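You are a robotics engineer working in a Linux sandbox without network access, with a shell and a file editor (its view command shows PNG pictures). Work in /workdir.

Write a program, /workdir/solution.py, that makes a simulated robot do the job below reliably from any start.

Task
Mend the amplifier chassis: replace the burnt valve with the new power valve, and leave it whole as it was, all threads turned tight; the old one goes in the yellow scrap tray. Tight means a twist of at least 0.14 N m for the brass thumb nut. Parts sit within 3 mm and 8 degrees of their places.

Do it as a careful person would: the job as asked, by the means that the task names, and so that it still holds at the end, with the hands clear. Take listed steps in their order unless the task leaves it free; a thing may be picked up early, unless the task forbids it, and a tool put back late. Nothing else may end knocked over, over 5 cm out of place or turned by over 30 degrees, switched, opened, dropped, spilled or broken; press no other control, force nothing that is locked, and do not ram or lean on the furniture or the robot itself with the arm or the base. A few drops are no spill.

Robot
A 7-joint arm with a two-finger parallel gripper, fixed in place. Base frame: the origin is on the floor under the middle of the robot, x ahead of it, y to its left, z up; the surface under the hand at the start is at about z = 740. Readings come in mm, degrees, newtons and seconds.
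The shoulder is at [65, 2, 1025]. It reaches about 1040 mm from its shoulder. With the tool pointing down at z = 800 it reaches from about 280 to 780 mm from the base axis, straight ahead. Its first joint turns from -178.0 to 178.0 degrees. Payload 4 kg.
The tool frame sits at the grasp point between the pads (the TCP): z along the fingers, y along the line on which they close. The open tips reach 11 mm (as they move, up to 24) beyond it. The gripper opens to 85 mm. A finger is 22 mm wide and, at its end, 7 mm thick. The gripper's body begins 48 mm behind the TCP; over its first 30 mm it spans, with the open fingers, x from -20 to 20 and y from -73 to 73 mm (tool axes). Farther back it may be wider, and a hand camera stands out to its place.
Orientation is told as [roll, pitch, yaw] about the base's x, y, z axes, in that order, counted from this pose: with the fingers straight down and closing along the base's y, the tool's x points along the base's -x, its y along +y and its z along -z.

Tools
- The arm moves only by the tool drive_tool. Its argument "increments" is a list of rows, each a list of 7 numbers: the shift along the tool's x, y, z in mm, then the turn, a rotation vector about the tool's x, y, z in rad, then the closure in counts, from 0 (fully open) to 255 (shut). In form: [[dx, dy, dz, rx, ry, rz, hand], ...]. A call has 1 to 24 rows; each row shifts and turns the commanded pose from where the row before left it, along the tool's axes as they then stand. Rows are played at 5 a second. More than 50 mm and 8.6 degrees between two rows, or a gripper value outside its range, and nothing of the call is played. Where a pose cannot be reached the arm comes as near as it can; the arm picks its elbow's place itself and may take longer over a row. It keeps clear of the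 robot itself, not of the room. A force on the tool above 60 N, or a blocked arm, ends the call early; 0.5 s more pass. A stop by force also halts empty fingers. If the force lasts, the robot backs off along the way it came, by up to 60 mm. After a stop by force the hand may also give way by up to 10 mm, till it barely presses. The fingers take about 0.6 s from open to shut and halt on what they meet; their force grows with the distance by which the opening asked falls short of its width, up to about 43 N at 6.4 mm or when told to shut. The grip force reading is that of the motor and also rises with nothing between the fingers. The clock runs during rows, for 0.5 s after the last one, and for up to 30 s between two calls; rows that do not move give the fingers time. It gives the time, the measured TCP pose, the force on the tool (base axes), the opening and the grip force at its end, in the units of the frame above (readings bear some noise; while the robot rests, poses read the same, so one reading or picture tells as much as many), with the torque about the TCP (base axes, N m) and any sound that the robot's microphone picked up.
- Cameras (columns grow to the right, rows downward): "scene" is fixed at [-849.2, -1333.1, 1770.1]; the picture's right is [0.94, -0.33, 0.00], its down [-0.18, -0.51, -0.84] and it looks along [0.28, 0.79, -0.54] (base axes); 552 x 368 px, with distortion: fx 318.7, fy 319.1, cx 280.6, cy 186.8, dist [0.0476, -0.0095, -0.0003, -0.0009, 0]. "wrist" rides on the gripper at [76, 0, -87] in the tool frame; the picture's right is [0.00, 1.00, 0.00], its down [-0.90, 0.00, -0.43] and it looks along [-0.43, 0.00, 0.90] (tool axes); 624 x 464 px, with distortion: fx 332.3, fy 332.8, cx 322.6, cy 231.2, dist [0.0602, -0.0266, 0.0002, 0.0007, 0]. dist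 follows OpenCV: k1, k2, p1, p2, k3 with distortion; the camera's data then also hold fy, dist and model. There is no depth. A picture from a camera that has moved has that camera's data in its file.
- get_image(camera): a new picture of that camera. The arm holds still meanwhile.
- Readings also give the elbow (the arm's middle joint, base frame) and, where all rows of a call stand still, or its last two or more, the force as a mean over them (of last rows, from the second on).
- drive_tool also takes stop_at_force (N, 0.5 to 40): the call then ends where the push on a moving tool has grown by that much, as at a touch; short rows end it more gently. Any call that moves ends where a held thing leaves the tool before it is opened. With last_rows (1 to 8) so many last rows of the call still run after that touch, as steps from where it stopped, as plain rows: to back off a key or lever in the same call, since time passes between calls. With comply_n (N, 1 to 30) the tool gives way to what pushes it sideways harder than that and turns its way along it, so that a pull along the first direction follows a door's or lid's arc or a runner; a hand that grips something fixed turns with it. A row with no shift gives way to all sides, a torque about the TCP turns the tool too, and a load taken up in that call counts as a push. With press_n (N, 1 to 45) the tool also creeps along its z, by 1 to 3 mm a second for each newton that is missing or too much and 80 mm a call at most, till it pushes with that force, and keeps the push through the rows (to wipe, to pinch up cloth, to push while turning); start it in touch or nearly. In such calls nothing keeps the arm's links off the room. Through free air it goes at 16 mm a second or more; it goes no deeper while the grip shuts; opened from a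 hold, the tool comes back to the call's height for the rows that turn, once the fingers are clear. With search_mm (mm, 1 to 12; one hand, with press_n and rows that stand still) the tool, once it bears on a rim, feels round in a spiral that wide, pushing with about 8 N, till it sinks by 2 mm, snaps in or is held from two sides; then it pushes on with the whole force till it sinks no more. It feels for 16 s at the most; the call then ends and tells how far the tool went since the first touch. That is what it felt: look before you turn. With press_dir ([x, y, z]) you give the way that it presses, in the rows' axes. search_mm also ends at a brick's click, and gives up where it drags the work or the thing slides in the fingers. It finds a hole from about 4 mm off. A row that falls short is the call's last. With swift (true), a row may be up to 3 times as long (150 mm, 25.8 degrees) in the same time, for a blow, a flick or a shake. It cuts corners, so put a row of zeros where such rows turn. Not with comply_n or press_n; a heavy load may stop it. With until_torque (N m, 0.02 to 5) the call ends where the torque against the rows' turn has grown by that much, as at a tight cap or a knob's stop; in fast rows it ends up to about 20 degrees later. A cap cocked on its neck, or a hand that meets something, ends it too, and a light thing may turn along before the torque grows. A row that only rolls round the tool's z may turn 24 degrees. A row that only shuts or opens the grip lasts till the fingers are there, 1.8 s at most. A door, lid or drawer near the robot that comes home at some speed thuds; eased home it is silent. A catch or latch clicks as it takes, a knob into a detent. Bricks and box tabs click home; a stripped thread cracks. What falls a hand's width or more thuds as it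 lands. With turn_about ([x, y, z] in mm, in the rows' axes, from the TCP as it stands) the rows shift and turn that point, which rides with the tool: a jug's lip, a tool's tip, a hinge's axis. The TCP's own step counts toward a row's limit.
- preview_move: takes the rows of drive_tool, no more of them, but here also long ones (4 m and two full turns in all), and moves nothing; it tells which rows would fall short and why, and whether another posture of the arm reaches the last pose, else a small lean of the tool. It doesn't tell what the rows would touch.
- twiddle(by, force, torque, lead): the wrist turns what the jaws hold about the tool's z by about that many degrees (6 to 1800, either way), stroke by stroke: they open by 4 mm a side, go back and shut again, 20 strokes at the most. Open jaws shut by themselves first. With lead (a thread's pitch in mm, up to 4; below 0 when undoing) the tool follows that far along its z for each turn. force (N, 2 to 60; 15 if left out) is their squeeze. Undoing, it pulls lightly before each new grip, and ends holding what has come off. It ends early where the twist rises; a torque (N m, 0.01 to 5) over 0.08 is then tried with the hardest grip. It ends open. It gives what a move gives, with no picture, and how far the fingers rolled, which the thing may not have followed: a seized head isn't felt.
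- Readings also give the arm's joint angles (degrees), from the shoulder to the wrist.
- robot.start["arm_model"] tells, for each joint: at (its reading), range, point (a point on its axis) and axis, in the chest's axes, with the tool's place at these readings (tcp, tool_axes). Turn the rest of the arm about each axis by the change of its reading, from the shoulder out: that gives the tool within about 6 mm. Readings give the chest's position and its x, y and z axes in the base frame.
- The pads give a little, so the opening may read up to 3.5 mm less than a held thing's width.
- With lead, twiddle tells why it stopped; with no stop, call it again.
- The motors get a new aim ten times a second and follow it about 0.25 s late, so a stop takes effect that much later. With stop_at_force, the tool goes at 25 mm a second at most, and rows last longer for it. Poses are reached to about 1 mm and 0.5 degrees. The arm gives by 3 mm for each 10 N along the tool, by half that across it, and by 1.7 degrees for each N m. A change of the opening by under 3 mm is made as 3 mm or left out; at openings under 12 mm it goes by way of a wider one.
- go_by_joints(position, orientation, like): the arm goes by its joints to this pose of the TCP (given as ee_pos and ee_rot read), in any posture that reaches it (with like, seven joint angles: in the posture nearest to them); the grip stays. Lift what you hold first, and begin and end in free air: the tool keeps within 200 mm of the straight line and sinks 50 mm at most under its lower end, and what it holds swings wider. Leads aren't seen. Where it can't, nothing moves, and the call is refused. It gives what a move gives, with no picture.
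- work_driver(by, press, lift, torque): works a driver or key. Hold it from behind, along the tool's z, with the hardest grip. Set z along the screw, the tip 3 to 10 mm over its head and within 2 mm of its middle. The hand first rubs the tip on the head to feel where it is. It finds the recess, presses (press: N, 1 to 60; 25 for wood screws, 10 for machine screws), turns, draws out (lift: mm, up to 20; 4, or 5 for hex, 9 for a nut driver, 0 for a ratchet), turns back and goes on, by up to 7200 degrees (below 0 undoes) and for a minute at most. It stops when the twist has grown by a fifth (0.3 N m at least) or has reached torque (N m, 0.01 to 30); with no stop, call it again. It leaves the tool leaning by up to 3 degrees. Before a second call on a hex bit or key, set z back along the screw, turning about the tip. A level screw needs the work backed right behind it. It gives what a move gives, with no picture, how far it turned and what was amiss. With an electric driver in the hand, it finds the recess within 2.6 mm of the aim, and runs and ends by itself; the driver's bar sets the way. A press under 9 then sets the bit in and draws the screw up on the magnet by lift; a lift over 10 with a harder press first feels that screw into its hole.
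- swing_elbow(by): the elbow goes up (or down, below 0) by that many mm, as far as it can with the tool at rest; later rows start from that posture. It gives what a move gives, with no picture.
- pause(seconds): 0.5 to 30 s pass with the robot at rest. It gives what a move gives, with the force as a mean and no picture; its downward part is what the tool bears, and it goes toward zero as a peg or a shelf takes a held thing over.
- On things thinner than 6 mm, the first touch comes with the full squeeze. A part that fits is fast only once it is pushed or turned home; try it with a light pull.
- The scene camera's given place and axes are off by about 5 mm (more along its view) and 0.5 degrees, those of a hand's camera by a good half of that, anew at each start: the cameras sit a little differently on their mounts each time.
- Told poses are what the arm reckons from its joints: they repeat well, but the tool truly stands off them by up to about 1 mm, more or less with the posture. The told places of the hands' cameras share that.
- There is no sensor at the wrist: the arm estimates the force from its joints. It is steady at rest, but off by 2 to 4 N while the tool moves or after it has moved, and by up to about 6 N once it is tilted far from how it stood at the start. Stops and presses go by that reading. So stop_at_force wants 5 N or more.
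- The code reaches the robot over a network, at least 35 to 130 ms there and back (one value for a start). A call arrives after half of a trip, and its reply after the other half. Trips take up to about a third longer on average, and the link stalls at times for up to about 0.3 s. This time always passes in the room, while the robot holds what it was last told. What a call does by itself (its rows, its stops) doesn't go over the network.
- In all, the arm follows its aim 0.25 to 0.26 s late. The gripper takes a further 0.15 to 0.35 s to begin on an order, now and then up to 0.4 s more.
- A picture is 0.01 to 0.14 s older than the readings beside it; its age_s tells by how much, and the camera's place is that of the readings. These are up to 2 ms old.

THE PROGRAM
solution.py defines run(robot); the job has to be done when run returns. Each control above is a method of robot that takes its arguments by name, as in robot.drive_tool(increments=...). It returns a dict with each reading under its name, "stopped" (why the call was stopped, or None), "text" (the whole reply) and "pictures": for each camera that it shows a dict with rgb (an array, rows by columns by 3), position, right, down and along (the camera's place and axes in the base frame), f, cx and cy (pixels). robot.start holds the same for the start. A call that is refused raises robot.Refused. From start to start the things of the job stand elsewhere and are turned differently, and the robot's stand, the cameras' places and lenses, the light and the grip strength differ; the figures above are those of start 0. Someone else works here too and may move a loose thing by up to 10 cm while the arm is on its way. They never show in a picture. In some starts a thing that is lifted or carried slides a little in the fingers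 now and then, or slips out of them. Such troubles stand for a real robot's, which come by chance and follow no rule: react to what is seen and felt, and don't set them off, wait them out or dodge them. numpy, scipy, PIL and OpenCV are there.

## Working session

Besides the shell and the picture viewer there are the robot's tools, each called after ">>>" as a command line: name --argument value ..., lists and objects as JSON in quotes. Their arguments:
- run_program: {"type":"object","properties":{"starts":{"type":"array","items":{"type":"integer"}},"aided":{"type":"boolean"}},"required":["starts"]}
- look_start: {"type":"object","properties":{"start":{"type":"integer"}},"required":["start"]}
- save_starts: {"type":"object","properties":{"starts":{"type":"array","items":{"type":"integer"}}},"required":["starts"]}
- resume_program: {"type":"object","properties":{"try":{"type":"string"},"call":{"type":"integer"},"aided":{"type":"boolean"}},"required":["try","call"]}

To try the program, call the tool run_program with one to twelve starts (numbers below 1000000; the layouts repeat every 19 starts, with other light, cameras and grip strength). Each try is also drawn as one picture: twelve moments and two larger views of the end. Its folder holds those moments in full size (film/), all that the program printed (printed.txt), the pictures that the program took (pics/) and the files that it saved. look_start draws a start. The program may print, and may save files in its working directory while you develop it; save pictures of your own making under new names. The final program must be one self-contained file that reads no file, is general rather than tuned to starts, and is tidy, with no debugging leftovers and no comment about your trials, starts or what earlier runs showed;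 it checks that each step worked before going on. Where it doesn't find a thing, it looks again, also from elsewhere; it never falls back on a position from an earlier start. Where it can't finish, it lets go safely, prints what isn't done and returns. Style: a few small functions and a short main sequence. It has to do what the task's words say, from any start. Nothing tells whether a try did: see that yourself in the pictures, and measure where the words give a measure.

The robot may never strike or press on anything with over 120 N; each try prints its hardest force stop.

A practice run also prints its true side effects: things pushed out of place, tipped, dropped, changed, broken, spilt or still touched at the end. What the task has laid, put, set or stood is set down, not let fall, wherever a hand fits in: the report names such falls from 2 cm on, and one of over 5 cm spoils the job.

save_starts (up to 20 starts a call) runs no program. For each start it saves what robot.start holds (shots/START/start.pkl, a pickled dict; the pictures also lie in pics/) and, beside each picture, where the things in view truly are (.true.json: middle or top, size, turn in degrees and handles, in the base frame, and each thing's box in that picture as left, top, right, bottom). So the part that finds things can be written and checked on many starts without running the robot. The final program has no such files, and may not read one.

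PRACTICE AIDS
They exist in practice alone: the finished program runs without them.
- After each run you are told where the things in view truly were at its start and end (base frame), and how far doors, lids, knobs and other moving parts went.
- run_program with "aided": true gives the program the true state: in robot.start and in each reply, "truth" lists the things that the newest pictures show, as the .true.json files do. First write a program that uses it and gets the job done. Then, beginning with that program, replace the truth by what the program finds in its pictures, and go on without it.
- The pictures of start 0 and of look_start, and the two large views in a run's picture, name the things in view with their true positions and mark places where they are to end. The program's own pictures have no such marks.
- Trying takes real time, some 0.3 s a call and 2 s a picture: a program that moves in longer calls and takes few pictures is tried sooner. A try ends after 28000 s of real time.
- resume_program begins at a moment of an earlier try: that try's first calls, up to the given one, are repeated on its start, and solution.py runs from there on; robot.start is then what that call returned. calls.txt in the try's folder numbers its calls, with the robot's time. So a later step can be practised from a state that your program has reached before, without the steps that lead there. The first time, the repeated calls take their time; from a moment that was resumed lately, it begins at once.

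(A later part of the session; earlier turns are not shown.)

```bash
cd /workdir && cat src/50_find.py
```

```text
# ---------------------------------------------------------------- finding things

def find(arm, kind, guess, plausible=lambda pose: True):
    """Look for a thing around a guess: from above, then from farther off and from other sides."""
    for scale, slant, side in ((1, 0, None), (1.6, 0, 90), (1.6, 15, -90), (2, 15, 180)):
        view = arm.view_of(guess[:3, 3], scale * kind.distance, slant, side and outward(guess) + side)
        pose = kind.sight(view, guess, 120 * scale ** 1.5, plausible)
        if pose is not None and (scale > 1 or gap(pose, guess)[0] > kind.distance / 5):
            pose = kind.sight(arm.view_of(pose[:3, 3], kind.distance), pose, 30, plausible)
        if pose is not None:
            return pose
    raise Failed(f"the {kind.name} was not found")


def find_board(arm):
    """Look around for the grey board; gives a view of it."""
    view, first = arm.look(), outward(arm.pose)
    for side in sorted(range(-120, 121, 40), key=lambda side: abs(side - first)):
        for _ in range(3):
            score, guess = next(BOARD.search(view, shift(z=MAT), 850))
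            if score < 0.25:
                break
            view = arm.view_of(guess[:3, 3], BOARD.distance)
            board = BOARD.sight(view, guess, 60)
            if board is not None:
                arm.bench["board"] = facing(board, outward(board) - 90)
                return view
        view = arm.view_of(place(flat(*SHOULDER[:2], side), (550, 0, MAT)), BOARD.distance)
    raise Failed("the board was not found")


def find_chassis(arm):
    """Find the chassis again, in case it has been moved with all that is on it."""
    bench = arm.bench
    old, new = bench["chassis"], find(arm, CHASSIS, bench["chassis"])
    if gap(old, new)[0] > 3 or gap(old, new)[1] > 1.5:
        bench.update({name: new @ inv(old) @ pose for name, pose in bench.items() if is_mounted(pose)})


def find_loose(arm, name):
    """Find a thing that lies on or beside the board."""
    bench, kind = arm.bench, next(kind for kind in (NUT, GUARD, SPARE, BURNT, TRAY) if name.endswith(kind.name))
    lying = LYING if kind_of(name) == "valve" else np.eye(4)
    last = bench[name] @ inv(lying)
    guess = flat(*last[:2, 3], yaw_of(last), MAT + RESTING[kind_of(name)])

    def plausible(pose):
        x, y, _ = place(inv(bench["board"]), pose[:3, 3])
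        return abs(x) < 380 and -230 < y < 175 and clearance(pose, [(0, 0, -4)], bench.solids(name)[1:]) > 0

    bench[name] = find(arm, kind, guess, plausible) @ lying


def sight(view, name, pose, held=False):
    """The exact pose of a thing that should be at about this one."""
    if kind_of(name) == "nut":
        seen = NUT.sight(view, pose, 10)
    else:
        if kind_of(name) == "guard":
            outline, leeway = guard_outline, (3, 1, 2, 1, 1, 1) if held else (5, 5, 0, 0, 0, 3)
        else:
            outline = partial(valve_outline, burnt=name == "burnt valve")
            leeway = (2, 2, 3, 1.5, 1.5, 0) if held else (3, 3, 0, 0, 0, 0) if is_upright(pose) else (0, 2, 2, 2, 0, 0)
        seen, quality = fit_pose([view], outline, pose, leeway)
        seen = seen if quality > 0.5 else None
    if seen is None:
        raise Failed(f"the {name} is not where it should be")
    return seen


def calibrate(arm):
    """Work out the camera's mounting error and the chassis' exact pose from views of the two nuts."""
    bench = arm.bench
    near = min((bench.on_chassis(x, NUT_TOP) for x in STUDS.values()), key=lambda pose: norm(pose[:2, 3]))
    views = [arm.view_of(bench.on_chassis(0, NUT_TOP)[:3, 3], GUARD.distance)]
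    for side, height in ((60, 140), (60, 55), (-60, 55), (-120, 110)):
        arm.travel(shift(*near[:3, 3]) @ shift(z=height) @ hand(outward(near) + side))
        views.append(arm.look())
    seen = [(view, x, NUT.sight(view, bench.on_chassis(x, NUT_TOP), 18)) for view in views for x in STUDS.values()]
    seen = [(view, x, view.pixels(nut[:3, 3])) for view, x, nut in seen if nut is not None]

    def misses(numbers):
        chassis = bench.on_chassis(0, NUT_TOP) @ flat(*numbers[6:])
        return np.concatenate([view.pixels(place(chassis, (x, 0, 0)), view.told @ twist(numbers[:6])) - pixel
                               for view, x, pixel in seen] + [numbers[:3] / 6, numbers[3:6] / 0.6])

    fit = least_squares(misses, np.zeros(9), loss="soft_l1")
    if len(seen) < 5 or len({x for _, x, _ in seen}) < 2 or np.median(np.abs(fit.fun)) > 1:
        raise Failed("the nuts were not seen well enough")
    arm.mount, bench["chassis"] = fit.x[:6], bench["chassis"] @ flat(*fit.x[6:])


def survey(arm):
    """Find board, chassis, tray and block."""
    bench = arm.bench
    bench.clear()
    view = find_board(arm)
    _, guess = next(GUARD.search(view, raised(bench["board"], GUARD_TOP - MAT), 300))
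    bench["chassis"] = find(arm, CHASSIS, raised(guess, PLATE - GUARD_TOP))
    bench["guard"] = bench.on_chassis(0, GUARD_TOP)
    calibrate(arm)
    bench["guard"] = bench.on_chassis(0, GUARD_TOP)
    bench.update({name: bench.on_chassis(x, NUT_TOP) for name, x in STUDS.items()})
    bench["good valve"], bench["burnt valve"] = (bench.on_chassis(x, SOCKET_TOP) for x in (-SOCKET_X, SOCKET_X))
    _, bench["tray"] = next(TRAY.search(view, raised(bench["board"], RESTING["tray"]), 380))
    bench["block"] = bench["new valve"] = bench["board"] @ BLOCK_ON_BOARD


def find_standing_spare(arm):
    """Whether the new valve stands in its block; if so, note which way its stripe points."""
    bench = arm.bench
    block, stripe = bench["block"], yaw_of(bench["new valve"]) + 90
    yaws = sorted(outward(block) + np.array([15, 115, -115]), key=lambda yaw: abs(wrap(yaw - stripe)))
    for yaw in yaws:
        view = arm.view_of(place(block, (0, 0, 25)), 180, 40, yaw)
        score, seen = next(BLOCK.search(view, block, 20))
        try:
            valve = sight(view, "new valve", seen if score > BLOCK.least else block)
        except Failed:
            if yaw == yaws[0]:
                return False
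            continue
        striped = with_stripe(view, valve)
        bench["new valve"] = flat(*valve[:2, 3], outward(block) + 90, BLOCK_TOP) if striped is None else striped
        if striped is not None:
            break
    return True


def find_spare(arm):
    """Find the new valve, standing in its block or lying."""
    bench = arm.bench
    if not (is_upright(bench["new valve"]) and find_standing_spare(arm)):
        find_loose(arm, "new valve")


def tell_valves_apart(arm):
    """The burnt valve is the one with a milky instead of a black dome."""
    bench, names = arm.bench, ("burnt valve", "good valve")
    dome = np.array([circle(0, 0, 64.2 + 11.9 * np.cos(a), 13.7 * np.sin(a), 12) for a in (0.2, 0.4, 0.6, 0.8)])
    for slant in (0, 20, 30):
        view = arm.view_of(bench.on_chassis(0, GUARD_TOP)[:3, 3], 200, slant)
        shades = [np.median(view.colours(place(bench[name], dome)).min(axis=2)) + 10 for name in names]
        if max(shades) > 1.8 * min(shades):
            bench["good valve"], bench["burnt valve"] = (bench[names[i]] for i in np.argsort(shades))
            return
    raise Failed("neither valve looks burnt")
```

```bash
cd /workdir && cat src/60_handle.py src/70_job.py
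```

```text
# ---------------------------------------------------------------- taking and setting down

def valve_grasp(along, side, lean, depth):
    """The hand on a valve: that far up, the camera that far round from the stripe, leaning off the valve's axis."""
    return shift(z=along) @ hand(90 + side, -lean) @ shift(z=-depth)


def plan_grasp(arm, name, grasps):
    """Open the fingers for a thing; gives the way to the best of the grasps (cost, tool pose in its frame), or None."""
    thing = arm.bench[name]
    arm.grip(OPENING[kind_of(name)])
    return arm.choose([(cost, [thing @ grasp @ BACK, thing @ grasp]) for cost, grasp in grasps], 1.5, name)


def reach_for(arm, name, grasps):
    """Bring the open fingers round a thing, after a last look at it."""
    thing, poses = arm.bench[name], plan_grasp(arm, name, grasps)
    if poses is None:
        raise Failed(f"the {name} is out of reach")
    arm.travel(*poses)
    arm.bench[name] = sight(arm.look(), name, thing)
    pose = arm.bench[name] @ inv(thing) @ poses[1]
    arm.settle(between(pose, pose @ BACK, 0.7))
    if arm.move(pose, 5, stop_at_force=10) and gap(arm.pose, pose)[0] > 3:
        arm.draw_back()
        raise Failed(f"the fingers met something on their way to the {name}")


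def take(arm, name, grasps):
    """Grip a thing and lift it straight off its place."""
    reach_for(arm, name, grasps)
    opened = arm.opening
    arm.grip(0)
    if abs(arm.width - WIDTH[kind_of(name)]) > 3.5:
        arm.grip(opened)
        arm.draw_back()
        raise Failed(f"the {name} is not between the fingers")
    arm.hold(name, arm.bench[name])
    lift(arm)


def lift(arm):
    if arm.move(raised(arm.aim, 25), 4):
        raise Failed(f"the {arm.load} does not come free")


def check_load(arm):
    """Measure how the load sits in the fingers now; gives the view."""
    view = arm.look()
    arm.hold(arm.load, sight(view, arm.load, arm.carried, held=True))
    return view


def hover(arm, places, height=40, room=0.5):
    """Carry the load to that height over the best of the places (cost, pose); gives that place."""
    tools = [(cost, arm.carrying(pose)) for cost, pose in places]
    poses = arm.choose([(cost, [raised(tool, height), tool, tool @ BACK]) for cost, tool in tools], room)
    if poses is None:
        raise Failed(f"no place for the {arm.load} is in reach")
    arm.travel(*poses)
    return poses[1] @ arm.held


def height_over(arm, seat):
    return arm.carried[2, 3] - seat[2, 3]


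def put_down(arm, places):
    """Set the load down on the best of the places."""
    seat = hover(arm, places, 30, 4.5)
    for _ in range(3):
        arm.move(arm.carrying(raised(seat, -5)), 4, stop_at_force=7)
        if height_over(arm, seat) < 6:
            break
    else:
        if height_over(arm, seat) > 15:
            raise Failed(f"something is in the way of the {arm.load}")
    arm.release()


def touch_down(arm, seat, start):
    """Lower the load from a height over its seat until it touches."""
    arm.settle(arm.carrying(raised(seat, start)))
    arm.move(arm.carrying(raised(seat, -3)), 2, stop_at_force=7)


def lower(arm, seat, start, enough):
    """Lower the load onto its seat, feeling for the way in if it stops short; tells if it is in."""
    touch_down(arm, seat, start)
    if height_over(arm, seat) > enough:
        arm.press(10, search_mm=3)
    return height_over(arm, seat) <= enough


def laid(arm, spot):
    """The held valve's pose when it lies at a level pose with the hand on top of it."""
    return spot @ LYING @ turn("z", 180 - bearing(-inv(arm.held)[:2, 2]))


def free_spots(arm, kind):
    """Level poses (cost, pose) on the board where a thing of that kind lies free and can be taken again."""
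    bench = arm.bench
    points, solids = place(LYING, POINTS[kind]) if kind == "valve" else POINTS[kind], bench.solids()[1:]
    grasp = LYING @ valve_grasp(50, -90, 45, 15) if kind == "valve" else shift(z=GRIP_HEIGHT[kind]) @ hand(0)
    for y, x, yaw in product(range(-110, 111, 20), range(-280, 281, 20), range(0, 360, 30)):
        spot = flat(x, y, yaw, RESTING[kind])
        inside = np.min((305, 150) - np.abs(place(spot, points)[:, :2]))
        spot = bench["board"] @ spot
        room = min(inside, clearance(spot, points, solids)) if inside > 10 else 0
        if room > 10:
            cost = max(0, norm(spot[:2, 3] - SHOULDER[:2]) - 550) / 50 + (40 - room) / 10
            yield cost + arm.effort(spot @ grasp, kind), spot


def park(arm):
    """Set the load down on a free part of the board; a nut so that it leaves the best place to the guard."""
    kind = kind_of(arm.load)
    spots = [(cost, laid(arm, spot) if kind == "valve" else spot) for cost, spot in free_spots(arm, kind)]
    if kind == "nut" and is_mounted(arm.bench["guard"]):
        for _, kept in sorted(free_spots(arm, "guard"), key=lambda option: option[0])[:1]:
            spots = [(cost - min(20, clearance(spot, POINTS[kind], guard_solids(kept))), spot) for cost, spot in spots]
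    put_down(arm, spots)


# ---------------------------------------------------------------- the new valve

def standing_grasps(sides):
    return [(abs(side) / 20 + abs(lean - 20) / 15 + (along - 54) / 8, valve_grasp(along, side, lean, 15))
            for side in sides for lean in (15, 20, 25, 35, 45) for along in (54, 58)]


def plugging_grasps(bench):
    """Grasps that show the camera the stripe and leave the hand room at the socket."""
    solids, grasps = chassis_solids(bench["chassis"]) + valve_solids(bench["good valve"]), []
    for cost, grasp in standing_grasps(range(-50, 51, 10)):
        tool = bench.socket() @ grasp
        room = min(clearance(pose, hand_points(OPENING["valve"]), solids) for pose in steps_between(tool, tool @ BACK, 14))
        if room > 2.5:
            grasps.append((cost + posture([raised(tool, 40), tool])[0] + 0.6 * max(0, 6 - room), grasp))
    return [(cost, grasp) for cost, grasp in grasps if np.isfinite(cost)]


def lying_grasps():
    """Grasps that stay just over the mat; the cheap ones come from the dome's side and can stand the valve up."""
    fingers = hand_points(OPENING["valve"])
    for along, roll, lean, flip in product((10, 32, 38, 44, 50, 56, 62), (-25, -20, -10, 0, 10, 20, 25),
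                                           (35, 45, 55, 72, 92, 104, 118, 130), (0, 180)):
        grasp = valve_grasp(along, roll - 90, lean, 0) @ turn("z", flip)
        depth = (place(LYING @ grasp, fingers)[:, 2].min() + RESTING["valve"] - 1.2) / (LYING @ grasp)[2, 2]
        if depth < fingertip(28) - 1.5:
            cost = abs(along - 48) / 10 + abs(roll) / 15 + abs(lean - 45) / 30 + max(0, depth - 18) / 2
            yield cost + (0 if stands_up(grasp) else 10), grasp @ shift(z=-depth)


def stands_up(grasp):
    """Whether a valve in this grasp can be set upright with the hand well over the bench."""
    return grasp[2, 2] < -0.55 and grasp[2, 0] < 0 and grasp[2, 3] > 40


def check_stripe(arm):
    """Measure how the upright valve sits in the fingers, with its stripe if that is in sight; gives the view."""
    view = check_load(arm)
    striped = with_stripe(view, arm.carried)
    if striped is not None:
        arm.hold(arm.load, striped)
    return view


def stand_in_block(arm, grasps):
    """Stand the held valve in its block, turned as far as the arm allows to where those grasps come easily."""
    block = arm.bench["block"]
    places = [flat(*block[:2, 3], yaw, BLOCK_TOP) for yaw in range(0, 360, 10)]
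    hover(arm, [(0, pose) for pose in places])
    check_stripe(arm)
    efforts = [(min(cost + arm.effort(pose @ grasp, "valve") for cost, grasp in grasps), pose) for pose in places]
    seat = hover(arm, [(min(cost + gap(pose, other)[1] / 4 for cost, other in efforts), pose) for pose in places])
    for _ in range(3):
        seen = BLOCK.sight(check_load(arm), block, 12)
        arm.bench["block"] = block = block if seen is None else seen
        seat[:2, 3] = block[:2, 3]
        if lower(arm, seat, 18, 4):
            return arm.release()
        arm.move(arm.carrying(raised(seat, 40)), 5)
    raise Failed("the new valve does not go into its block")


def ready_spare(arm):
    """Get the new valve to stand in its block so that it can be taken for the socket; gives the grasps for that."""
    grasps = plugging_grasps(arm.bench)
    for _ in range(8):
        if not arm.load:
            find_spare(arm)
            if not is_upright(arm.bench["new valve"]):
                take(arm, "new valve", lying_grasps())
            elif plan_grasp(arm, "new valve", grasps) is None:
                take(arm, "new valve", standing_grasps(range(-180, 180, 10)))
            else:
                return grasps
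        if stands_up(inv(arm.held)):
            stand_in_block(arm, grasps)
        else:
            park(arm)
    raise Failed("the new valve could not be set upright")


def plug_in(arm):
    """Push the held valve into the socket, stripe to the front and a little to the back so that its key clears."""
    socket = arm.bench.socket()
    hover(arm, [(0, socket)])
    for aside in ((0, 0.8), (0, 1.8), (1, 0.8), (-1, 0.8), (0, -0.2), (0, 0.8, 3), (0, 0.8, -3)):
        seat = SOCKET.sight(check_stripe(arm), socket, 10)
        if seat is None:
            raise Failed("the socket is not where it should be")
        touch_down(arm, seat @ flat(*aside), 17)
        if height_over(arm, seat) < 12.5:
            arm.press(25)
        if height_over(arm, seat) < 2.5:
            check_load(arm)
            arm.settle(arm.carrying(flat(*seat[:2, 3], yaw_of(arm.carried), arm.carried[2, 3])))
            return arm.release()
        arm.move(raised(arm.pose, 40 - height_over(arm, seat)), 4)
    raise Failed("the new valve does not go into its socket")


def fit_spare(arm):
    """Plug the new valve into the free socket and leave it standing straight."""
    if arm.load or not is_mounted(arm.bench["new valve"]):
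        take(arm, "new valve", ready_spare(arm))
        plug_in(arm)
    straighten(arm, arm.bench.socket())


def straighten(arm, socket):
    """Check that the new valve stands home and upright in its socket; if not, take hold again and push it so."""
    for _ in range(3):
        views = [arm.view_of(place(socket, (0, 0, 40)), 170, 35, yaw_of(socket) + side) for side in (50, 130)]
        valve, quality = fit_pose(views, valve_outline, socket, (2, 2, 3, 3, 3, 0))
        if quality < 0.5:
            raise Failed("the new valve is not seen in its socket")
        arm.bench["new valve"] = valve
        if valve[2, 3] < SOCKET_TOP + 2 and valve[2, 2] > np.cos(np.radians(2.5)):
            return
        reach_for(arm, "new valve", standing_grasps(range(-90, 91, 10)))
        arm.grip(0)
        arm.hold("new valve", arm.bench["new valve"])
        arm.settle(arm.carrying(flat(*valve[:2, 3], yaw_of(socket), valve[2, 3])))
        arm.press(25)
        arm.release()


# ---------------------------------------------------------------- nuts, guard and the burnt valve

def nut_grasp(nut, side):
    return shift(z=GRIP_HEIGHT["nut"]) @ hand(outward(nut) + side - yaw_of(nut))


def remove_nut(arm, name):
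    """Undo a nut and park it."""
    bench = arm.bench
    if not arm.load and is_mounted(bench[name]):
        reach_for(arm, name, [(0, nut_grasp(bench[name], 60))])
        while bench[name][2, 3] < NUT_TOP + THREAD - PITCH:
            arm.spin(-1)
            bench[name] = raised(bench[name], PITCH * SWING / 360)
        if not any("come off" in arm.twiddle(-720) for _ in range(5)):
            raise Failed(f"the {name} does not come off")
        arm.opening = 0
        arm.hold(name, arm.pose @ inv(shift(z=NUT_HEIGHT) @ DOWN))
        lift(arm)
    if arm.load:
        park(arm)
    else:
        find_loose(arm, name)


def fit_nut(arm, name):
    """Put a nut on its stud and turn it tight."""
    bench = arm.bench
    if not arm.load and not is_mounted(bench[name]):
        find_loose(arm, name)
        take(arm, name, [(0, nut_grasp(bench[name], side)) for side in range(-180, 180, 15)])
    if arm.load:
        stud = bench.on_chassis(STUDS[name], NUT_TOP)
        seat = hover(arm, [(0, flat(*stud[:2, 3], yaw_of(hand(outward(stud) - 60) @ arm.held), NUT_TOP))], 45)
        check_load(arm)
        if not lower(arm, raised(seat, THREAD), 13, 3):
            arm.move(raised(arm.pose, 30), 5)
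            raise Failed(f"the {name} does not go onto its stud")
        bench[name], arm.load = flat(*arm.carried[:2, 3], 0, NUT_TOP + THREAD), None
        arm.grip(WIDTH["nut"] + 10)
        arm.settle(bench[name] @ nut_grasp(bench[name], -60))
    else:
        reach_for(arm, name, [(0, nut_grasp(bench[name], -60))])
    tighten(arm, name)


def tighten(arm, name):
    """Turn the nut between the fingers down until a further twist no longer moves it."""
    bench = arm.bench
    while bench[name][2, 3] > NUT_TOP + 1.2 * PITCH:
        arm.spin(1)
        bench[name] = raised(bench[name], -PITCH * SWING / 360)
    bench[name] = flat(*bench[name][:2, 3], 0, NUT_TOP)
    tight = False
    for _ in range(8):
        was_tight, tight = tight, "torque" in arm.twiddle(720, torque=TIGHT)
        if was_tight and tight and abs(arm.state["fingers rolled"]) < 90:
            return arm.draw_back()
        if arm.width < WIDTH["nut"] / 2:
            break
        arm.move(raised(arm.pose, NUT_TOP + GRIP_HEIGHT["nut"] - arm.pose[2, 3]))
    arm.draw_back()
    raise Failed(f"the {name} does not get tight")


def guard_grasps(bench):
    seat = bench.on_chassis(0, GUARD_TOP)
    return [(posture([seat @ grasp])[0], grasp) for grasp in (shift(z=GRIP_HEIGHT["guard"]) @ hand(yaw) for yaw in (0, 180))]


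def remove_guard(arm):
    if not arm.load and is_mounted(arm.bench["guard"]):
        take(arm, "guard", guard_grasps(arm.bench))
    if arm.load:
        park(arm)
    else:
        find_loose(arm, "guard")


def fit_guard(arm):
    bench = arm.bench
    if not arm.load:
        find_loose(arm, "guard")
        take(arm, "guard", guard_grasps(bench))
    seat = hover(arm, [(0, bench.on_chassis(0, GUARD_TOP))], 45)
    check_load(arm)
    if not lower(arm, seat, 22, 2.5):
        arm.move(raised(arm.pose, 30), 5)
        raise Failed("the guard does not go onto its studs")
    arm.release()


def tray_places(arm):
    """Poses (cost, pose) for the held valve on the tray's floor, level or with its dome a little raised."""
    tray = arm.bench["tray"]
    for yaw, slope in product(range(0, 360, 10), (0, 10, 20)):
        height = TRAY_FLOOR + RESTING["valve"] + 0.55 * slope
        pose = laid(arm, flat(*tray[:2, 3], yaw_of(tray) + yaw, height) @ turn("y", -slope))
        if clearance(pose, POINTS["valve"], tray_solids(tray)[1:]) > 4:
            yield slope / 5, pose


def is_scrapped(arm):
    """Look whether the burnt valve lies in the tray."""
    bench = arm.bench
    find_loose(arm, "burnt valve")
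    ends = place(inv(bench["tray"]) @ bench["burnt valve"], [(0, 0, 0), (0, 0, 64)])
    return np.all(np.abs(ends[:, :2]) < (60, 45))


def scrap_burnt_valve(arm):
    """Pull the burnt valve and lay it in the tray."""
    bench = arm.bench
    if not arm.load:
        find_loose(arm, "tray")
        if is_mounted(bench["burnt valve"]):
            take(arm, "burnt valve", [(abs(side) / 60 + (45 - lean) / 5, valve_grasp(along, side, lean, 15))
                                      for side in range(-180, 180, 10) for lean in (25, 35, 45) for along in (52, 56)])
        elif is_scrapped(arm):
            return
        else:
            take(arm, "burnt valve", lying_grasps())
    check_load(arm)
    find_loose(arm, "tray")
    put_down(arm, tray_places(arm))
    if not is_scrapped(arm):
        raise Failed("the burnt valve is not in the tray")


# ---------------------------------------------------------------- the job

def attempt(arm, step):
    """Do a step; if it fails, look where the chassis is now and go on from the state reached."""
    for left in range(3, -1, -1):
        try:
            return step(arm)
        except (Failed, arm.robot.Refused) as failure:
            print(f"Trouble: {failure}.")
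            if not left:
                raise
        if step is not survey:
            with suppress(Failed):
                find_chassis(arm)


def hands_clear(arm):
    """Set down what is held and go up."""
    if arm.load:
        park(arm)
    arm.go_up()
    arm.move(raised(arm.pose, 40))


def run(robot):
    arm = Arm(robot, Bench())
    steps = [("find the things", survey),
             ("stand the new valve ready", ready_spare),
             *[(f"take off the {name}", partial(remove_nut, name=name)) for name in STUDS],
             ("take off the guard", remove_guard),
             ("find the burnt valve", tell_valves_apart),
             ("put the burnt valve in the tray", scrap_burnt_valve),
             ("plug in the new valve", fit_spare),
             ("put the guard back", fit_guard),
             *[(f"tighten the {name}", partial(fit_nut, name=name)) for name in STUDS]]
    try:
        while steps:
            attempt(arm, steps[0][1])
            del steps[0]
        print("The amplifier is mended.")
    except (Failed, robot.Refused):
        print("Not done: " + "; ".join(task for task, _ in steps) + ".")
    with suppress(Failed, robot.Refused):
        hands_clear(arm)
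```

```bash
cd /workdir; cat devtail.py; cat build.sh; cat edit.py; ls
```

```text
# ---- development logging
import pickle as _pk, sys as _sys, time as _time
np.set_printoptions(precision=2,suppress=True,linewidth=200)
_look=Arm.look; _note=Arm.note; _N=[0]; _T=[None]; _L=open('log.txt','w',buffering=1)
_W0=_time.time()
def log(*a): print(*a,file=_L)
def _chain(n=4):
    f=_sys._getframe(2); out=[]
    while f and len(out)<n:
        if f.f_code.co_name not in ('<lambda>','run','_look2','_note2','_run_code','<module>','<listcomp>','attempt','main') and not f.f_code.co_name.startswith('_'): out.append(f.f_code.co_name)
        f=f.f_back
    return '<'.join(out)
def _look2(self,past_load=False):
    r=self.robot.get_image(camera='wrist'); pic=r['pictures']['wrist']; _T[0]=r.get('truth')
    tag=_chain()
    _pk.dump(dict(pic={k:v for k,v in pic.items()},tool=self.pose,w=self.width,mount=self.mount,truth=_T[0],tag=tag,bench=dict(self.bench),load=self.load,held=self.held),open(f'v{_N[0]:03d}.pkl','wb'))
    log(f'  [look {_N[0]}] {tag}'); _N[0]+=1
    b=[list(product(*zip(low,high))) for low,high in finger_boxes(self.width)]+(self.load_points() if past_load else [])
    return View(pic,self.mount,[place(self.pose,p) for p in b])
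def _note2(self,r):
    keys=('time_s','ee_pos','ee_rot','contact_force','torque','gripper_width','grip_force','joint angles','elbow','chest','joints allow','mean force')
    extra=' | '.join(l[:160] for l in r['text'].split('\n') if not l.startswith(keys))
    log('    t%.0f'%r['time_s'],'W%.0f'%(_time.time()-_W0),_chain(3),r['ee_pos'],r['ee_rot'],'F',r['contact_force'],'Tz',r['torque'][2],'w',r['gripper_width'],'q',np.int32(r['joint angles']).tolist(),extra)
    return _note(self,r)
Arm.look=_look2; Arm.note=_note2
def truth(name):
    return [t for t in (_T[0] or []) if name in t['name']]
def tr(name):
    for t in truth(name): log('      TRUE',t['name'],t.get('centre',t.get('top')),t.get('yaw'),t.get('tilt'))
def xyz(p): return None if p is None else '%.1f %.1f %.1f yaw %.1f z-axis %s'%(*p[:3,3],yaw_of(p),p[:3,2].round(3))
#!/bin/bash
# build.sh [extra files]  -> solution.py
cd /workdir; cat src/[0-9]*.py "$@" > solution.py; python3 -m py_compile solution.py
def sub(p,a,b,n=1):
    p=F.get(p,p); s=open(p).read(); assert a in s,(p,a); open(p,'w').write(s.replace(a,b) if n==0 else s.replace(a,b,n))
def cut(p,a,b,new):
    p=F.get(p,p); s=open(p).read(); i=s.index(a); j=s.index(b,i) if b else len(s); open(p,'w').write(s[:i]+new+s[j:])
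F=dict(B='src/10_base.py',R='src/20_hand.py',P='src/25_parts.py',V='src/30_view.py',A='src/40_arm.py',F='src/50_find.py',H='src/60_handle.py',J='src/70_job.py')
__pycache__
build.sh
dev.py
dev_plug.py
devtail.py
dump.py
e_chassis.py
e_misc.py
e_nut.py
edit.py
ev.py
geo.py
kin.py
lg.py
lib.py
m0.npy
m1.txt
m2.txt
mkstate.py
mock.py
mont.py
moved.py
pics
prof.py
runs
shots
slips.py
solution.py
src
src_v1
start0
t1.py
t10.py
t11.py
t12.py
t13.py
t14.py
t15.py
t16.py
t17.py
t18.py
t19.py
t2.py
t20.py
t21.py
t22.py
t23.py
t24.py
t25.py
t26.py
t27.py
t28.py
t29.py
t3.py
t30.py
t31.py
t32.py
t33.py
t34.py
t35.py
t4.py
t5.py
t6.py
t7.py
t8.py
t9.py
truths.py
vm.py
vw.py
x1.py
x2.py
x3.py
x4.py
x5.py
x6.py
```

```bash
cd /workdir && ls runs | tail -14; for r in runs/020_*; do echo "== $r"; cat $r/printed.txt | head -20; done; cat lg.py slips.py moved.py vw.py ev.py dev.py
```

```text
018_start4
019_start16
020_start116
020_start118
020_start119
020_start121
020_start123
020_start124
020_start125
020_start126
020_start128
020_start129
020_start130
020_start132
== runs/020_start116
Trouble: the right nut slipped out of the fingers.
The amplifier is mended.
== runs/020_start118
Trouble: the guard is not where it should be.
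Trouble: the left nut is not where it should be.
Trouble: the left nut is not where it should be.
Trouble: the left nut is not where it should be.
Trouble: the left nut is not where it should be.
Not done: tighten the left nut; tighten the right nut.
== runs/020_start119
Trouble: the right nut is not where it should be.
Trouble: the right nut is not where it should be.
Trouble: the right nut is not where it should be.
Trouble: the right nut is not where it should be.
Not done: tighten the right nut.
== runs/020_start121
Trouble: the left nut is not where it should be.
Trouble: the left nut is not where it should be.
Trouble: no place for the left nut is in reach.
Trouble: no place for the left nut is in reach.
Not done: tighten the left nut; tighten the right nut.
== runs/020_start123
The amplifier is mended.
== runs/020_start124
Trouble: the new valve does not go into its socket.
Trouble: the new valve does not go into its socket.
Trouble: the guard slipped out of the fingers.
Trouble: the guard is out of reach.
Trouble: the guard is out of reach.
Trouble: the guard is out of reach.
Not done: put the guard back; tighten the left nut; tighten the right nut.
== runs/020_start125
Trouble: the guard slipped out of the fingers.
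Trouble: the guard is out of reach.
Trouble: the guard is out of reach.
Trouble: the guard is out of reach.
Not done: put the guard back; tighten the left nut; tighten the right nut.
== runs/020_start126
Trouble: the right nut does not come off.
Trouble: the left nut is not where it should be.
Trouble: the left nut is not where it should be.
Trouble: the left nut is not where it should be.
Trouble: the left nut is not where it should be.
Not done: tighten the left nut; tighten the right nut.
== runs/020_start128
Trouble: the new valve is not where it should be.
Trouble: the new valve is not where it should be.
Trouble: the new valve slipped out of the fingers.
Trouble: the new valve is out of reach.
Not done: stand the new valve ready; take off the left nut; take off the right nut; take off the guard; find the burnt valve; put the burnt valve in the tray; plug in the new valve; put the guard back; tighten the left nut; tighten the right nut.
== runs/020_start129
Trouble: the left nut is not where it should be.
Trouble: the left nut is not where it should be.
Trouble: the left nut is not where it should be.
Trouble: the left nut is not where it should be.
Not done: tighten the left nut; tighten the right nut.
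== runs/020_start130
Trouble: the fingers met something on their way to the guard.
The amplifier is mended.
== runs/020_start132
Trouble: the right nut is not where it should be.
Trouble: the right nut is not where it should be.
Trouble: the right nut is not where it should be.
Trouble: the right nut is not where it should be.
Not done: tighten the right nut.
import sys,re
run=sys.argv[1]; a=float(sys.argv[2]) if len(sys.argv)>2 else 0; b=float(sys.argv[3]) if len(sys.argv)>3 else 1e9
pat=sys.argv[4] if len(sys.argv)>4 else ''
t=0
for l in open(f'runs/{run}/log.txt'):
    m=re.match(r'\s+t(\d+) W(\d+) (\S+) \[(.*?)\] \[(.*?)\] F \[(.*?)\] Tz (\S+) w (\S+) q \[(.*?)\] ?(.*)',l)
    if m:
        t=int(m[1])
        f=lambda s,d=0:','.join(('%.'+str(d)+'f')%float(x) for x in s.split(','))
        F=max(abs(float(x)) for x in m[6].split(','))
        s=f"{t} {'<'.join(m[3].split('<')[:2])} {f(m[4],1)} r{f(m[5])} "+(f"F{f(m[6])} " if F>4.5 else '')+f"w{m[8]} q{f(m[9])} {m[10][:110]}"
    else: s=l.rstrip()[:150]
    if a<=t<=b and re.search(pat,s): print(s)
import sys,re,glob
# prints where the width changed while carrying
for f in sorted(glob.glob(f'runs/{sys.argv[1]}/log.txt')):
    prev=None
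    for l in open(f):
        m=re.match(r'\s+t(\d+) W(\d+) (\S+) \[(.*?)\] \[(.*?)\] F \[(.*?)\] Tz (\S+) w (\S+) q \[(.*?)\] ?(.*)',l)
        if not m: continue
        w=float(m[8])
        if prev and not m[3].startswith(('grip','twiddle','spin')) and (abs(w-float(prev[8]))>1.2 or 'heard' in m[10] and not re.search('pop|snap',m[10]) or 'left the' in m[10]):
            print(f.split('/')[1],f't{prev[1]}-{m[1]}',m[3],prev[4],'->',m[4],'w',prev[8],'->',w,m[10][:200])
        prev=m
import pickle,sys,glob
last={}
run=sys.argv[1]
for i in range(200):
    try: d=pickle.load(open(f'/workdir/runs/{run}/v{i:03d}.pkl','rb'))
    except: break
    for t in d['truth'] or []:
        if t['name'] in('amplifier chassis','amplifier leaflet','amplifier board','yellow scrap tray'):
            v=(t['centre'],t['yaw']); o=last.get(t['name'])
            if o is None or max(abs(a-b) for a,b in zip(o[0],v[0]))>1.5 or abs(o[1]-v[1])>1.5: print(i,t['name'],v); last[t['name']]=v
import sys
from ev import *
# usage: vw.py cols scale RUN:idx ...
cols=int(sys.argv[1]); sc=float(sys.argv[2]); ims=[]
for a in sys.argv[3:]:
    run,idx=a.split(':')
    for i in idx.split(','):
        v=load(run,int(i)); im=cv2.resize(np.uint8(v.raw)[...,::-1],None,fx=sc,fy=sc,interpolation=cv2.INTER_AREA); cv2.putText(im,f'{run[9:]}:{i}',(5,18),0,.6,(0,255,255),2); ims.append(im)
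sheet(ims,cols)
import sys,time
from dev import *
def views(pat,runs='0*'):
    import re
    for f in sorted(glob.glob(f'/workdir/runs/{runs}/v[0-9][0-9][0-9].pkl')):
        d=pickle.load(open(f,'rb'))
        if 'bench' in d and re.search(pat,d['tag']):
            v=View(d['pic'],d['mount'],d['tool'],d['w'],[place(d['tool']@d['held'],POINTS[kind_of(d['load'])])] if d['load'] and d['tag'].startswith('view_of') else ()); v.raw=d['pic']['rgb']; v.truth=d['truth'] or []; v.d=d; v.id=f.split('/')[-2]+':'+f[-7:-4]
            yield v
def tr(v,name,near=None):
    t=[t for t in v.truth if t['name']==name]
    if near is not None: t.sort(key=lambda t:norm(np.array(t.get('centre') or t.get('top'))[:2]-near[:2]))
    return t[0] if t else None
def true_chassis(v):
    t=tr(v,'amplifier chassis')
    return None if t is None else flat(*t['centre'][:2],t['yaw'],PLATE)@shift(0,-22.3)
import pickle,glob
exec(''.join(open(f).read() for f in sorted(glob.glob('/workdir/src/[0-9]*.py'))))
_View=View
def View(pic,mount,tool,w,extra=()):
    v=_View(pic,mount,[place(tool,list(product(*zip(a,b)))) for a,b in finger_boxes(w)]+list(extra)); v.tool=tool; return v
np.set_printoptions(precision=2,suppress=True,linewidth=160)
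def tool_of(p,r):
    T=shift(*p); T[:3,:3]=Rotation.from_euler('xyz',r,degrees=True).as_matrix(); return T@DOWN
def old(run,i,mount=np.zeros(6),w=85.3):
    p,r,pic,tr=pickle.load(open(f'/workdir/runs/{run}/v{i:02d}.pkl','rb'))
    v=View(pic,mount,tool_of(p,r),w); v.raw=pic['rgb']; return v
def draw(v,curves,sc=3,crop=None,col=(0,255,0),raw=True,pad=25,size=None):
    px=[v.pixels(c) for c in curves]
    im=np.uint8(v.raw if raw else np.nan_to_num(v.rgb,nan=255))[...,::-1]
    if crop is None:
        a=np.vstack(px); crop=(*np.maximum(a.min(0)-pad,0).astype(int),*np.minimum(a.max(0)+pad,(624,464)).astype(int))
    x0,y0,x1,y1=crop
    if x1<=x0 or y1<=y0: x0,y0,x1,y1=0,0,624,464
    if size: sc=size/max(x1-x0,y1-y0)
    im=cv2.resize(im[y0:y1,x0:x1],None,fx=sc,fy=sc,interpolation=cv2.INTER_CUBIC)
    for p in px:
        for q in ((p-(x0,y0)+.5)*sc-.5): cv2.circle(im,(int(q[0]*8),int(q[1]*8)),8,col,-1,cv2.LINE_AA,3)
    return im
def sheet(ims,cols,out='/workdir/pics/a.png'):
    h=max(i.shape[0] for i in ims);w=max(i.shape[1] for i in ims)
    W=np.zeros((h*((len(ims)+cols-1)//cols),w*cols,3),np.uint8)
    for k,i in enumerate(ims): W[k//cols*h:k//cols*h+i.shape[0],k%cols*w:k%cols*w+i.shape[1]]=i
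    cv2.imwrite(out,W)
from truths import things
def shot(i):
    s=pickle.load(open(f'/workdir/shots/{i}/start.pkl','rb')); pic=s['pictures']['wrist']
    v=View(pic,np.zeros(6),tool_of(s['ee_pos'],s['ee_rot']),s['gripper_width']); v.raw=pic['rgb']; return v
def true_board(i):
    tr,y=things(i%19)['yellow scrap tray inside'][0]
    return flat(*tr[:2],y)@shift(-222,75)
def load(run,i,mount=None):
    d=pickle.load(open(glob.glob(f'/workdir/runs/{run}*')[0]+f'/v{i:03d}.pkl','rb')) if '_' not in run else pickle.load(open(f'/workdir/runs/{run}/v{i:03d}.pkl','rb'))
    v=View(d['pic'],d['mount'] if mount is None else mount,d['tool'],d['w']); v.raw=d['pic']['rgb']; v.truth=d['truth']; v.tag=d['tag']; v.w=d['w']; return v
def nviews(run): return len(glob.glob(f'/workdir/runs/{run}/v[0-9][0-9][0-9].pkl'))
def plot(x,ys,w=450,h=200,ymax=255,xr=None):
    im=np.full((h,w,3),255,np.uint8); xr=xr or (x.min(),x.max())
    ys=np.asarray(ys).reshape(len(x),-1)
    for k in range(ys.shape[1]):
        ok=np.isfinite(ys[:,k]); cv2.polylines(im,[np.int32(np.c_[(x[ok]-xr[0])/(xr[1]-xr[0])*w,h-ys[ok,k]/ymax*h])],False,[(0,0,255),(0,160,0),(255,0,0),(0,0,0)][k%4])
    return im
```

```bash
cd /workdir && cat mock.py; cat mkstate.py; cat e_nut.py; ls runs/020_start116 | head -30
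```

```text
import sys,time,json
from dev import *
exec(compile(''.join(open(f).read() for f in sorted(glob.glob('/workdir/src/[0-9]*.py'))),'solution.py','exec'))
W={}
AX={1:-177,3:-5,6:120,8:-57,13:-1,16:5,17:-38}
def world(i,stripe=0,flipdome=0):
    t=things(i); b=true_board(i)
    if 'amplifier board' in t: c,y=t['amplifier board'][0]; b=flat(*c[:2],y)
    if i==6: b=flat(*place(flat(437,469,-47),(-200,-122,0))[:2],-47)
    b=raised(b,MAT); W.clear(); W['board']=b; W['block']=b@BLOCK_ON_BOARD
    c,y=t['red valve guard'][0]; W['chassis']=flat(*c[:2],y,PLATE)
    c,y=t['yellow scrap tray inside'][0]; W['tray']=flat(*c[:2],y,770)
    c,y=t['spare'][0]
    W['new valve']=flat(*W['block'][:2,3],y,BLOCK_TOP) if c[2]>780 else flat(*c[:2],AX.get(i,y+85+190*flipdome),765.1)@LYING@turn('z',stripe)
class Robot:
    class Refused(Exception): pass
    def __init__(s,i):
        st=pickle.load(open(f'shots/{i}/start.pkl','rb')); s.start=st; s.cmd=tool_of(st['ee_pos'],st['ee_rot']); s.w=85.3; s.q=np.array(st['joint angles']); s.t=0; s.n=0; s.shut=21
    def reply(s,stopped=None,**k):
        s.n+=1
        return dict(ee_pos=s.cmd[:3,3].tolist(),ee_rot=Rotation.from_matrix((s.cmd@DOWN)[:3,:3]).as_euler('xyz',degrees=True),gripper_width=s.w,stopped=stopped,**{'joint angles':s.q,'fingers rolled':10},**k)
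    def drive_tool(s,increments,stop_at_force=None,**o):
        assert len(increments)<=24; json.dumps(increments)
        for r in increments:
            assert norm(r[:3])<=50 and (np.degrees(norm(r[3:6]))<=8.6 or (norm(r[:5])<1e-9 and np.degrees(abs(r[5]))<=24)) and 0<=r[6]<=255,r
            new=s.cmd@twist(np.r_[r[:3],np.degrees(r[3:6])])
            qs=joint_angles([new],np.arange(-60,61,10))[:,0]; ok=np.all((qs>JOINT_LOW)&(qs<JOINT_HIGH),axis=1)
            if not ok.any(): print('   SHORT',new[:3,3]); return s.reply('fell short')
            d=np.where(ok,np.abs(np.nan_to_num(qs)-s.q).max(1),1e9)
            if d.min()>60: print('   JUMP',s.q,qs[d.argmin()])
            s.q=qs[d.argmin()]; s.cmd=new; s.t+=.2
            s.w=85.3*(1-r[6]/255) if r[6]<255 else s.shut
        s.t+=.5
        if stop_at_force and ARM.load: s.cmd=raised(s.cmd,3)
        return s.reply()
    def go_by_joints(s,position,orientation,like):
        json.dumps([position,orientation,like])
        s.cmd=tool_of(position,orientation); s.t+=np.abs(s.q-like).max()/20+.5; s.q=np.array(like); return s.reply()
    def twiddle(s,by,**o):
        json.dumps([by,o]); s.t+=25; s.w=21 if by<0 else 31
        return s.reply('it has come off' if by<0 else 'the torque')
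class V:
    def __init__(s,arm): s.camera=arm.pose@CAMERA
Arm.look=lambda self,past_load=False:V(self)
_hold,_rel,_reach=Arm.hold,Arm.release,reach_for
HELD=[None]
def hold(self,name,pose):
    if name=='new valve' and self.load is None: HELD[0]=inv(self.pose)@W[name]
    _hold(self,name,pose)
def rel(self):
    n=self.load
    if n=='new valve': W[n]=self.pose@HELD[0]
    p=place(inv(W['board']),self.carried[:3,3]); OUT.append(f'put {n.split()[0]}({p[0]:.0f},{p[1]:.0f})t{np.degrees(np.arccos(-self.pose[2,2])):.0f}')
    _rel(self)
def reach_for(arm,name,grasps):
    arm.robot.shut=WIDTH[kind_of(name)]; _reach(arm,name,grasps)
    if 'valve' in name:
        g=inv(arm.bench[name])@arm.pose; OUT.append(f'take {name.split()[0]} lean{np.degrees(np.arccos(-g[2,2])):.0f} tilt{np.degrees(np.arccos(-arm.pose[2,2])):.0f}')
Arm.hold,Arm.release=hold,rel
def find(arm,kind,guess,plausible=lambda p:True):
    arm.view_of(guess[:3,3],kind.distance)
    if kind is SPARE: v=W['new valve']; guess=flat(*place(v,(0,0,31))[:2],bearing(v[:2,2]),765.1)
    if not plausible(guess): print('   IMPLAUSIBLE',kind.name)
    return guess
def sight(view,name,pose,held=False):
    if name=='new valve' and not held and is_upright(pose) and not is_upright(W[name]): raise Failed('x')
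    return pose
def with_stripe(view,valve):
    v=ARM.pose@HELD[0] if ARM.load else W['new valve']
    return flat(*valve[:2,3],yaw_of(v),valve[2,3]) if abs(wrap(bearing(place(inv(v),view.camera[:3,3]))+90))<65 else None
Kind.search=lambda self,view,guess,half:iter([(1,guess)])
Kind.sight=lambda self,view,guess,half,plausible=None:guess
def fit_pose(views,outline,guess,*a): return guess,1
def survey(arm):
    b=arm.bench; arm.view_of(W['board'][:3,3],560)
    for n in ('board','tray','block','chassis'): b[n]=W[n]
    b['new valve']=b['block']; b['guard']=b.on_chassis(0,GUARD_TOP); find(arm,CHASSIS,b['chassis'])
    near=min((b.on_chassis(x,NUT_TOP) for x in STUDS.values()),key=lambda p:norm(p[:2,3]))
    for side,height in ((60,140),(60,55),(-60,55),(-120,110)): arm.travel(shift(*near[:3,3])@shift(z=height)@hand(outward(near)+side))
    b.update({name:b.on_chassis(x,NUT_TOP) for name,x in STUDS.items()})
    b['good valve'],b['burnt valve']=(b.on_chassis(x,SOCKET_TOP) for x in (-SOCKET_X,SOCKET_X))
def tell_valves_apart(arm): arm.view_of(arm.bench.on_chassis(0,GUARD_TOP)[:3,3],200)
_init=Arm.__init__
def init(self,*a):
    global ARM
    _init(self,*a); ARM=self
Arm.__init__=init
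if __name__=='__main__':
  for a in sys.argv[1:]:
    i,stripe,fl=(list(map(int,a.split(',')))+[0,0])[:3]
    world(i,stripe,fl); r=Robot(i); OUT=[]; t0=time.time()
    try: run(r)
    except Failed as e: OUT.append('FAILED '+str(e))
    print(a,f'sim {r.t:.0f} calls {r.n} cpu {time.time()-t0:.0f}',' | '.join(OUT if len(OUT)<16 else OUT[:7]+OUT[-1:]),flush=True)
"""usage: mkstate.py RUN IDX -> prints restore(robot) for dev tails"""
import sys,pickle,numpy as np
d=pickle.load(open(f'runs/{sys.argv[1]}/v{int(sys.argv[2]):03d}.pkl','rb'))
r=lambda a:np.round(a,5).tolist()
print('def restore(robot):')
print('    arm=Arm(robot,Bench({k:np.array(v) for k,v in %r.items()}))'%{k:r(v) for k,v in d['bench'].items()})
print('    arm.mount=np.array(%r)'%r(d['mount']))
if d['load']: print('    arm.load,arm.held,arm.opening=%r,np.array(%r),0'%(d['load'],r(d['held'])))
print('    return arm')
from ev import *
ims=[]
for v in views('check_load<fit_nut|reach_for<take<fit_nut',sys.argv[1]):
    d=v.d; held=d['load'] is not None
    if held: g=d['tool']@d['held']
    else: g=min((d['bench'][n] for n in STUDS),key=lambda p:norm(p[:3,3]-d['tool'][:3,3]))
    p=NUT.sight(v,g,10); s,p0=next(NUT.search(v,g,10)); _,q=fit_pose([v],nut_outline,p0,NUT.leeway)
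    t=tr(v,'brass thumb nut',g[:3,3])
    print(v.id,'held' if held else 'lying','score %.2f q %.2f'%(s,q),None if p is None else place(inv(g),p[:3,3]),t and np.array(t['centre'])-g[:3,3]+(0,0,6.5),t and t['tilt'],d['w'])
    if p is None and (not ims or ims[-1][0]!=v.id[:12]): ims.append((v.id[:12],draw(v,[place(g,c) for c in nut_outline(0)],size=330,pad=35)))
if ims: sheet([i for _,i in ims],4)
calls.txt
film
film.png
log.txt
pics
printed.txt
solution.py
v000.pkl
v001.pkl
v002.pkl
v003.pkl
v004.pkl
v005.pkl
v006.pkl
v007.pkl
v008.pkl
v009.pkl
v010.pkl
v011.pkl
v012.pkl
v013.pkl
v014.pkl
v015.pkl
v016.pkl
v017.pkl
v018.pkl
v019.pkl
v020.pkl
v021.pkl
v022.pkl
```

```bash
cd /workdir && python3 lg.py 020_start126 0 9999 'twiddle' | head -30; echo; python3 lg.py 020_start130 0 9999 | grep -n -B8 -A8 "reach_for.*force\|move<reach_for.*stop" | cut -c1-200 | head -60
```

```text
240 twiddle< 248.6,510.9,931.2 r-0,-0,80 w21.2 q44,47,-51,74,36,75,164 fingers rolled: -330.0 | strokes: 2 | stopped: it has come off its thread and is still held
394 twiddle< 332.2,397.5,925.6 r0,0,-38 w32.9 q40,31,-23,89,13,61,75 fingers rolled: -338.0 | strokes: 5 | stopped: it turns too hard, or the strokes slip, at about 0.52 N m
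467 twiddle< 332.4,397.6,926.8 r0,-0,-26 w32.9 q32,34,-37,89,22,63,79 fingers rolled: -372.0 | strokes: 9
530 twiddle< 331.9,397.8,928.4 r1,0,-39 w32.9 q32,34,-36,89,21,62,66 fingers rolled: -348.0 | strokes: 8
599 twiddle< 332.6,396.6,929.2 r1,1,-68 w33.6 q36,32,-30,90,17,61,41 fingers rolled: -316.0 | strokes: 9 | stopped: it turns too hard, or the strokes slip, at about 0.50 N m
664 twiddle< 332.2,397.3,931.1 r1,0,-25 w32.9 q29,35,-43,89,26,64,77 fingers rolled: -400.0 | strokes: 8
703 twiddle< 332.6,398.2,929.9 r0,0,66 w20.5 q18,50,-72,87,48,78,150 fingers rolled: -311.0 | strokes: 3 | stopped: it has come off its thread and is still held

267-  [look 43] view_of<find<find_loose<fit_guard
268-670 grip<plan_grasp 435.2,-532.2,911.2 r0,17,30 w58.7 q-42,57,14,41,4,85,-99 
269-671 move<go_up 435.7,-532.5,955.0 r-0,17,30 w58.4 q-42,56,15,34,4,91,-98 
270-678 by_joints<swing 395.9,-555.4,952.0 r0,0,135 w58.7 q-59,52,0,40,0,86,13 
271-679 move<travel 395.7,-555.9,830.6 r0,0,135 w58.7 q-59,57,0,53,0,69,13 
272-  [look 44] reach_for<take<fit_guard
273-680 move<settle 394.0,-557.8,812.8 r0,0,136 w58.4 q-59,58,0,53,0,67,14 
274-681 by_joints<settle 394.0,-557.8,813.2 r0,0,136 w58.7 q-59,58,0,54,0,67,14 
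275:684 move<reach_for 392.3,-560.1,785.0 r1,0,135 w59.1 q-59,60,0,55,0,63,14 stopped in row 8: the force on the tool changed by as much as was asked; the commanded pose now lies on the ro
276-685 move<draw_back 391.9,-560.4,839.0 r1,0,135 w58.4 q-59,56,0,52,0,69,14 
277-687 move<travel 479.2,-400.5,1028.1 r-0,17,165 w58.4 q-57,28,-13,75,-3,61,32 
278-  [look 45] view_of<find<find_chassis
279-692 move<travel 353.2,-535.8,910.4 r-0,18,150 w58.7 q-71,38,-8,80,-6,47,39 
280-  [look 46] view_of<find<find_loose<fit_guard
281-695 grip<plan_grasp 353.2,-535.5,910.4 r-0,18,150 w58.7 q-71,38,-8,80,-6,47,39 
282-696 move<travel 422.0,-599.6,829.5 r-0,0,135 w58.7 q-58,67,3,30,-3,82,15 
283-  [look 47] reach_for<take<fit_guard
```

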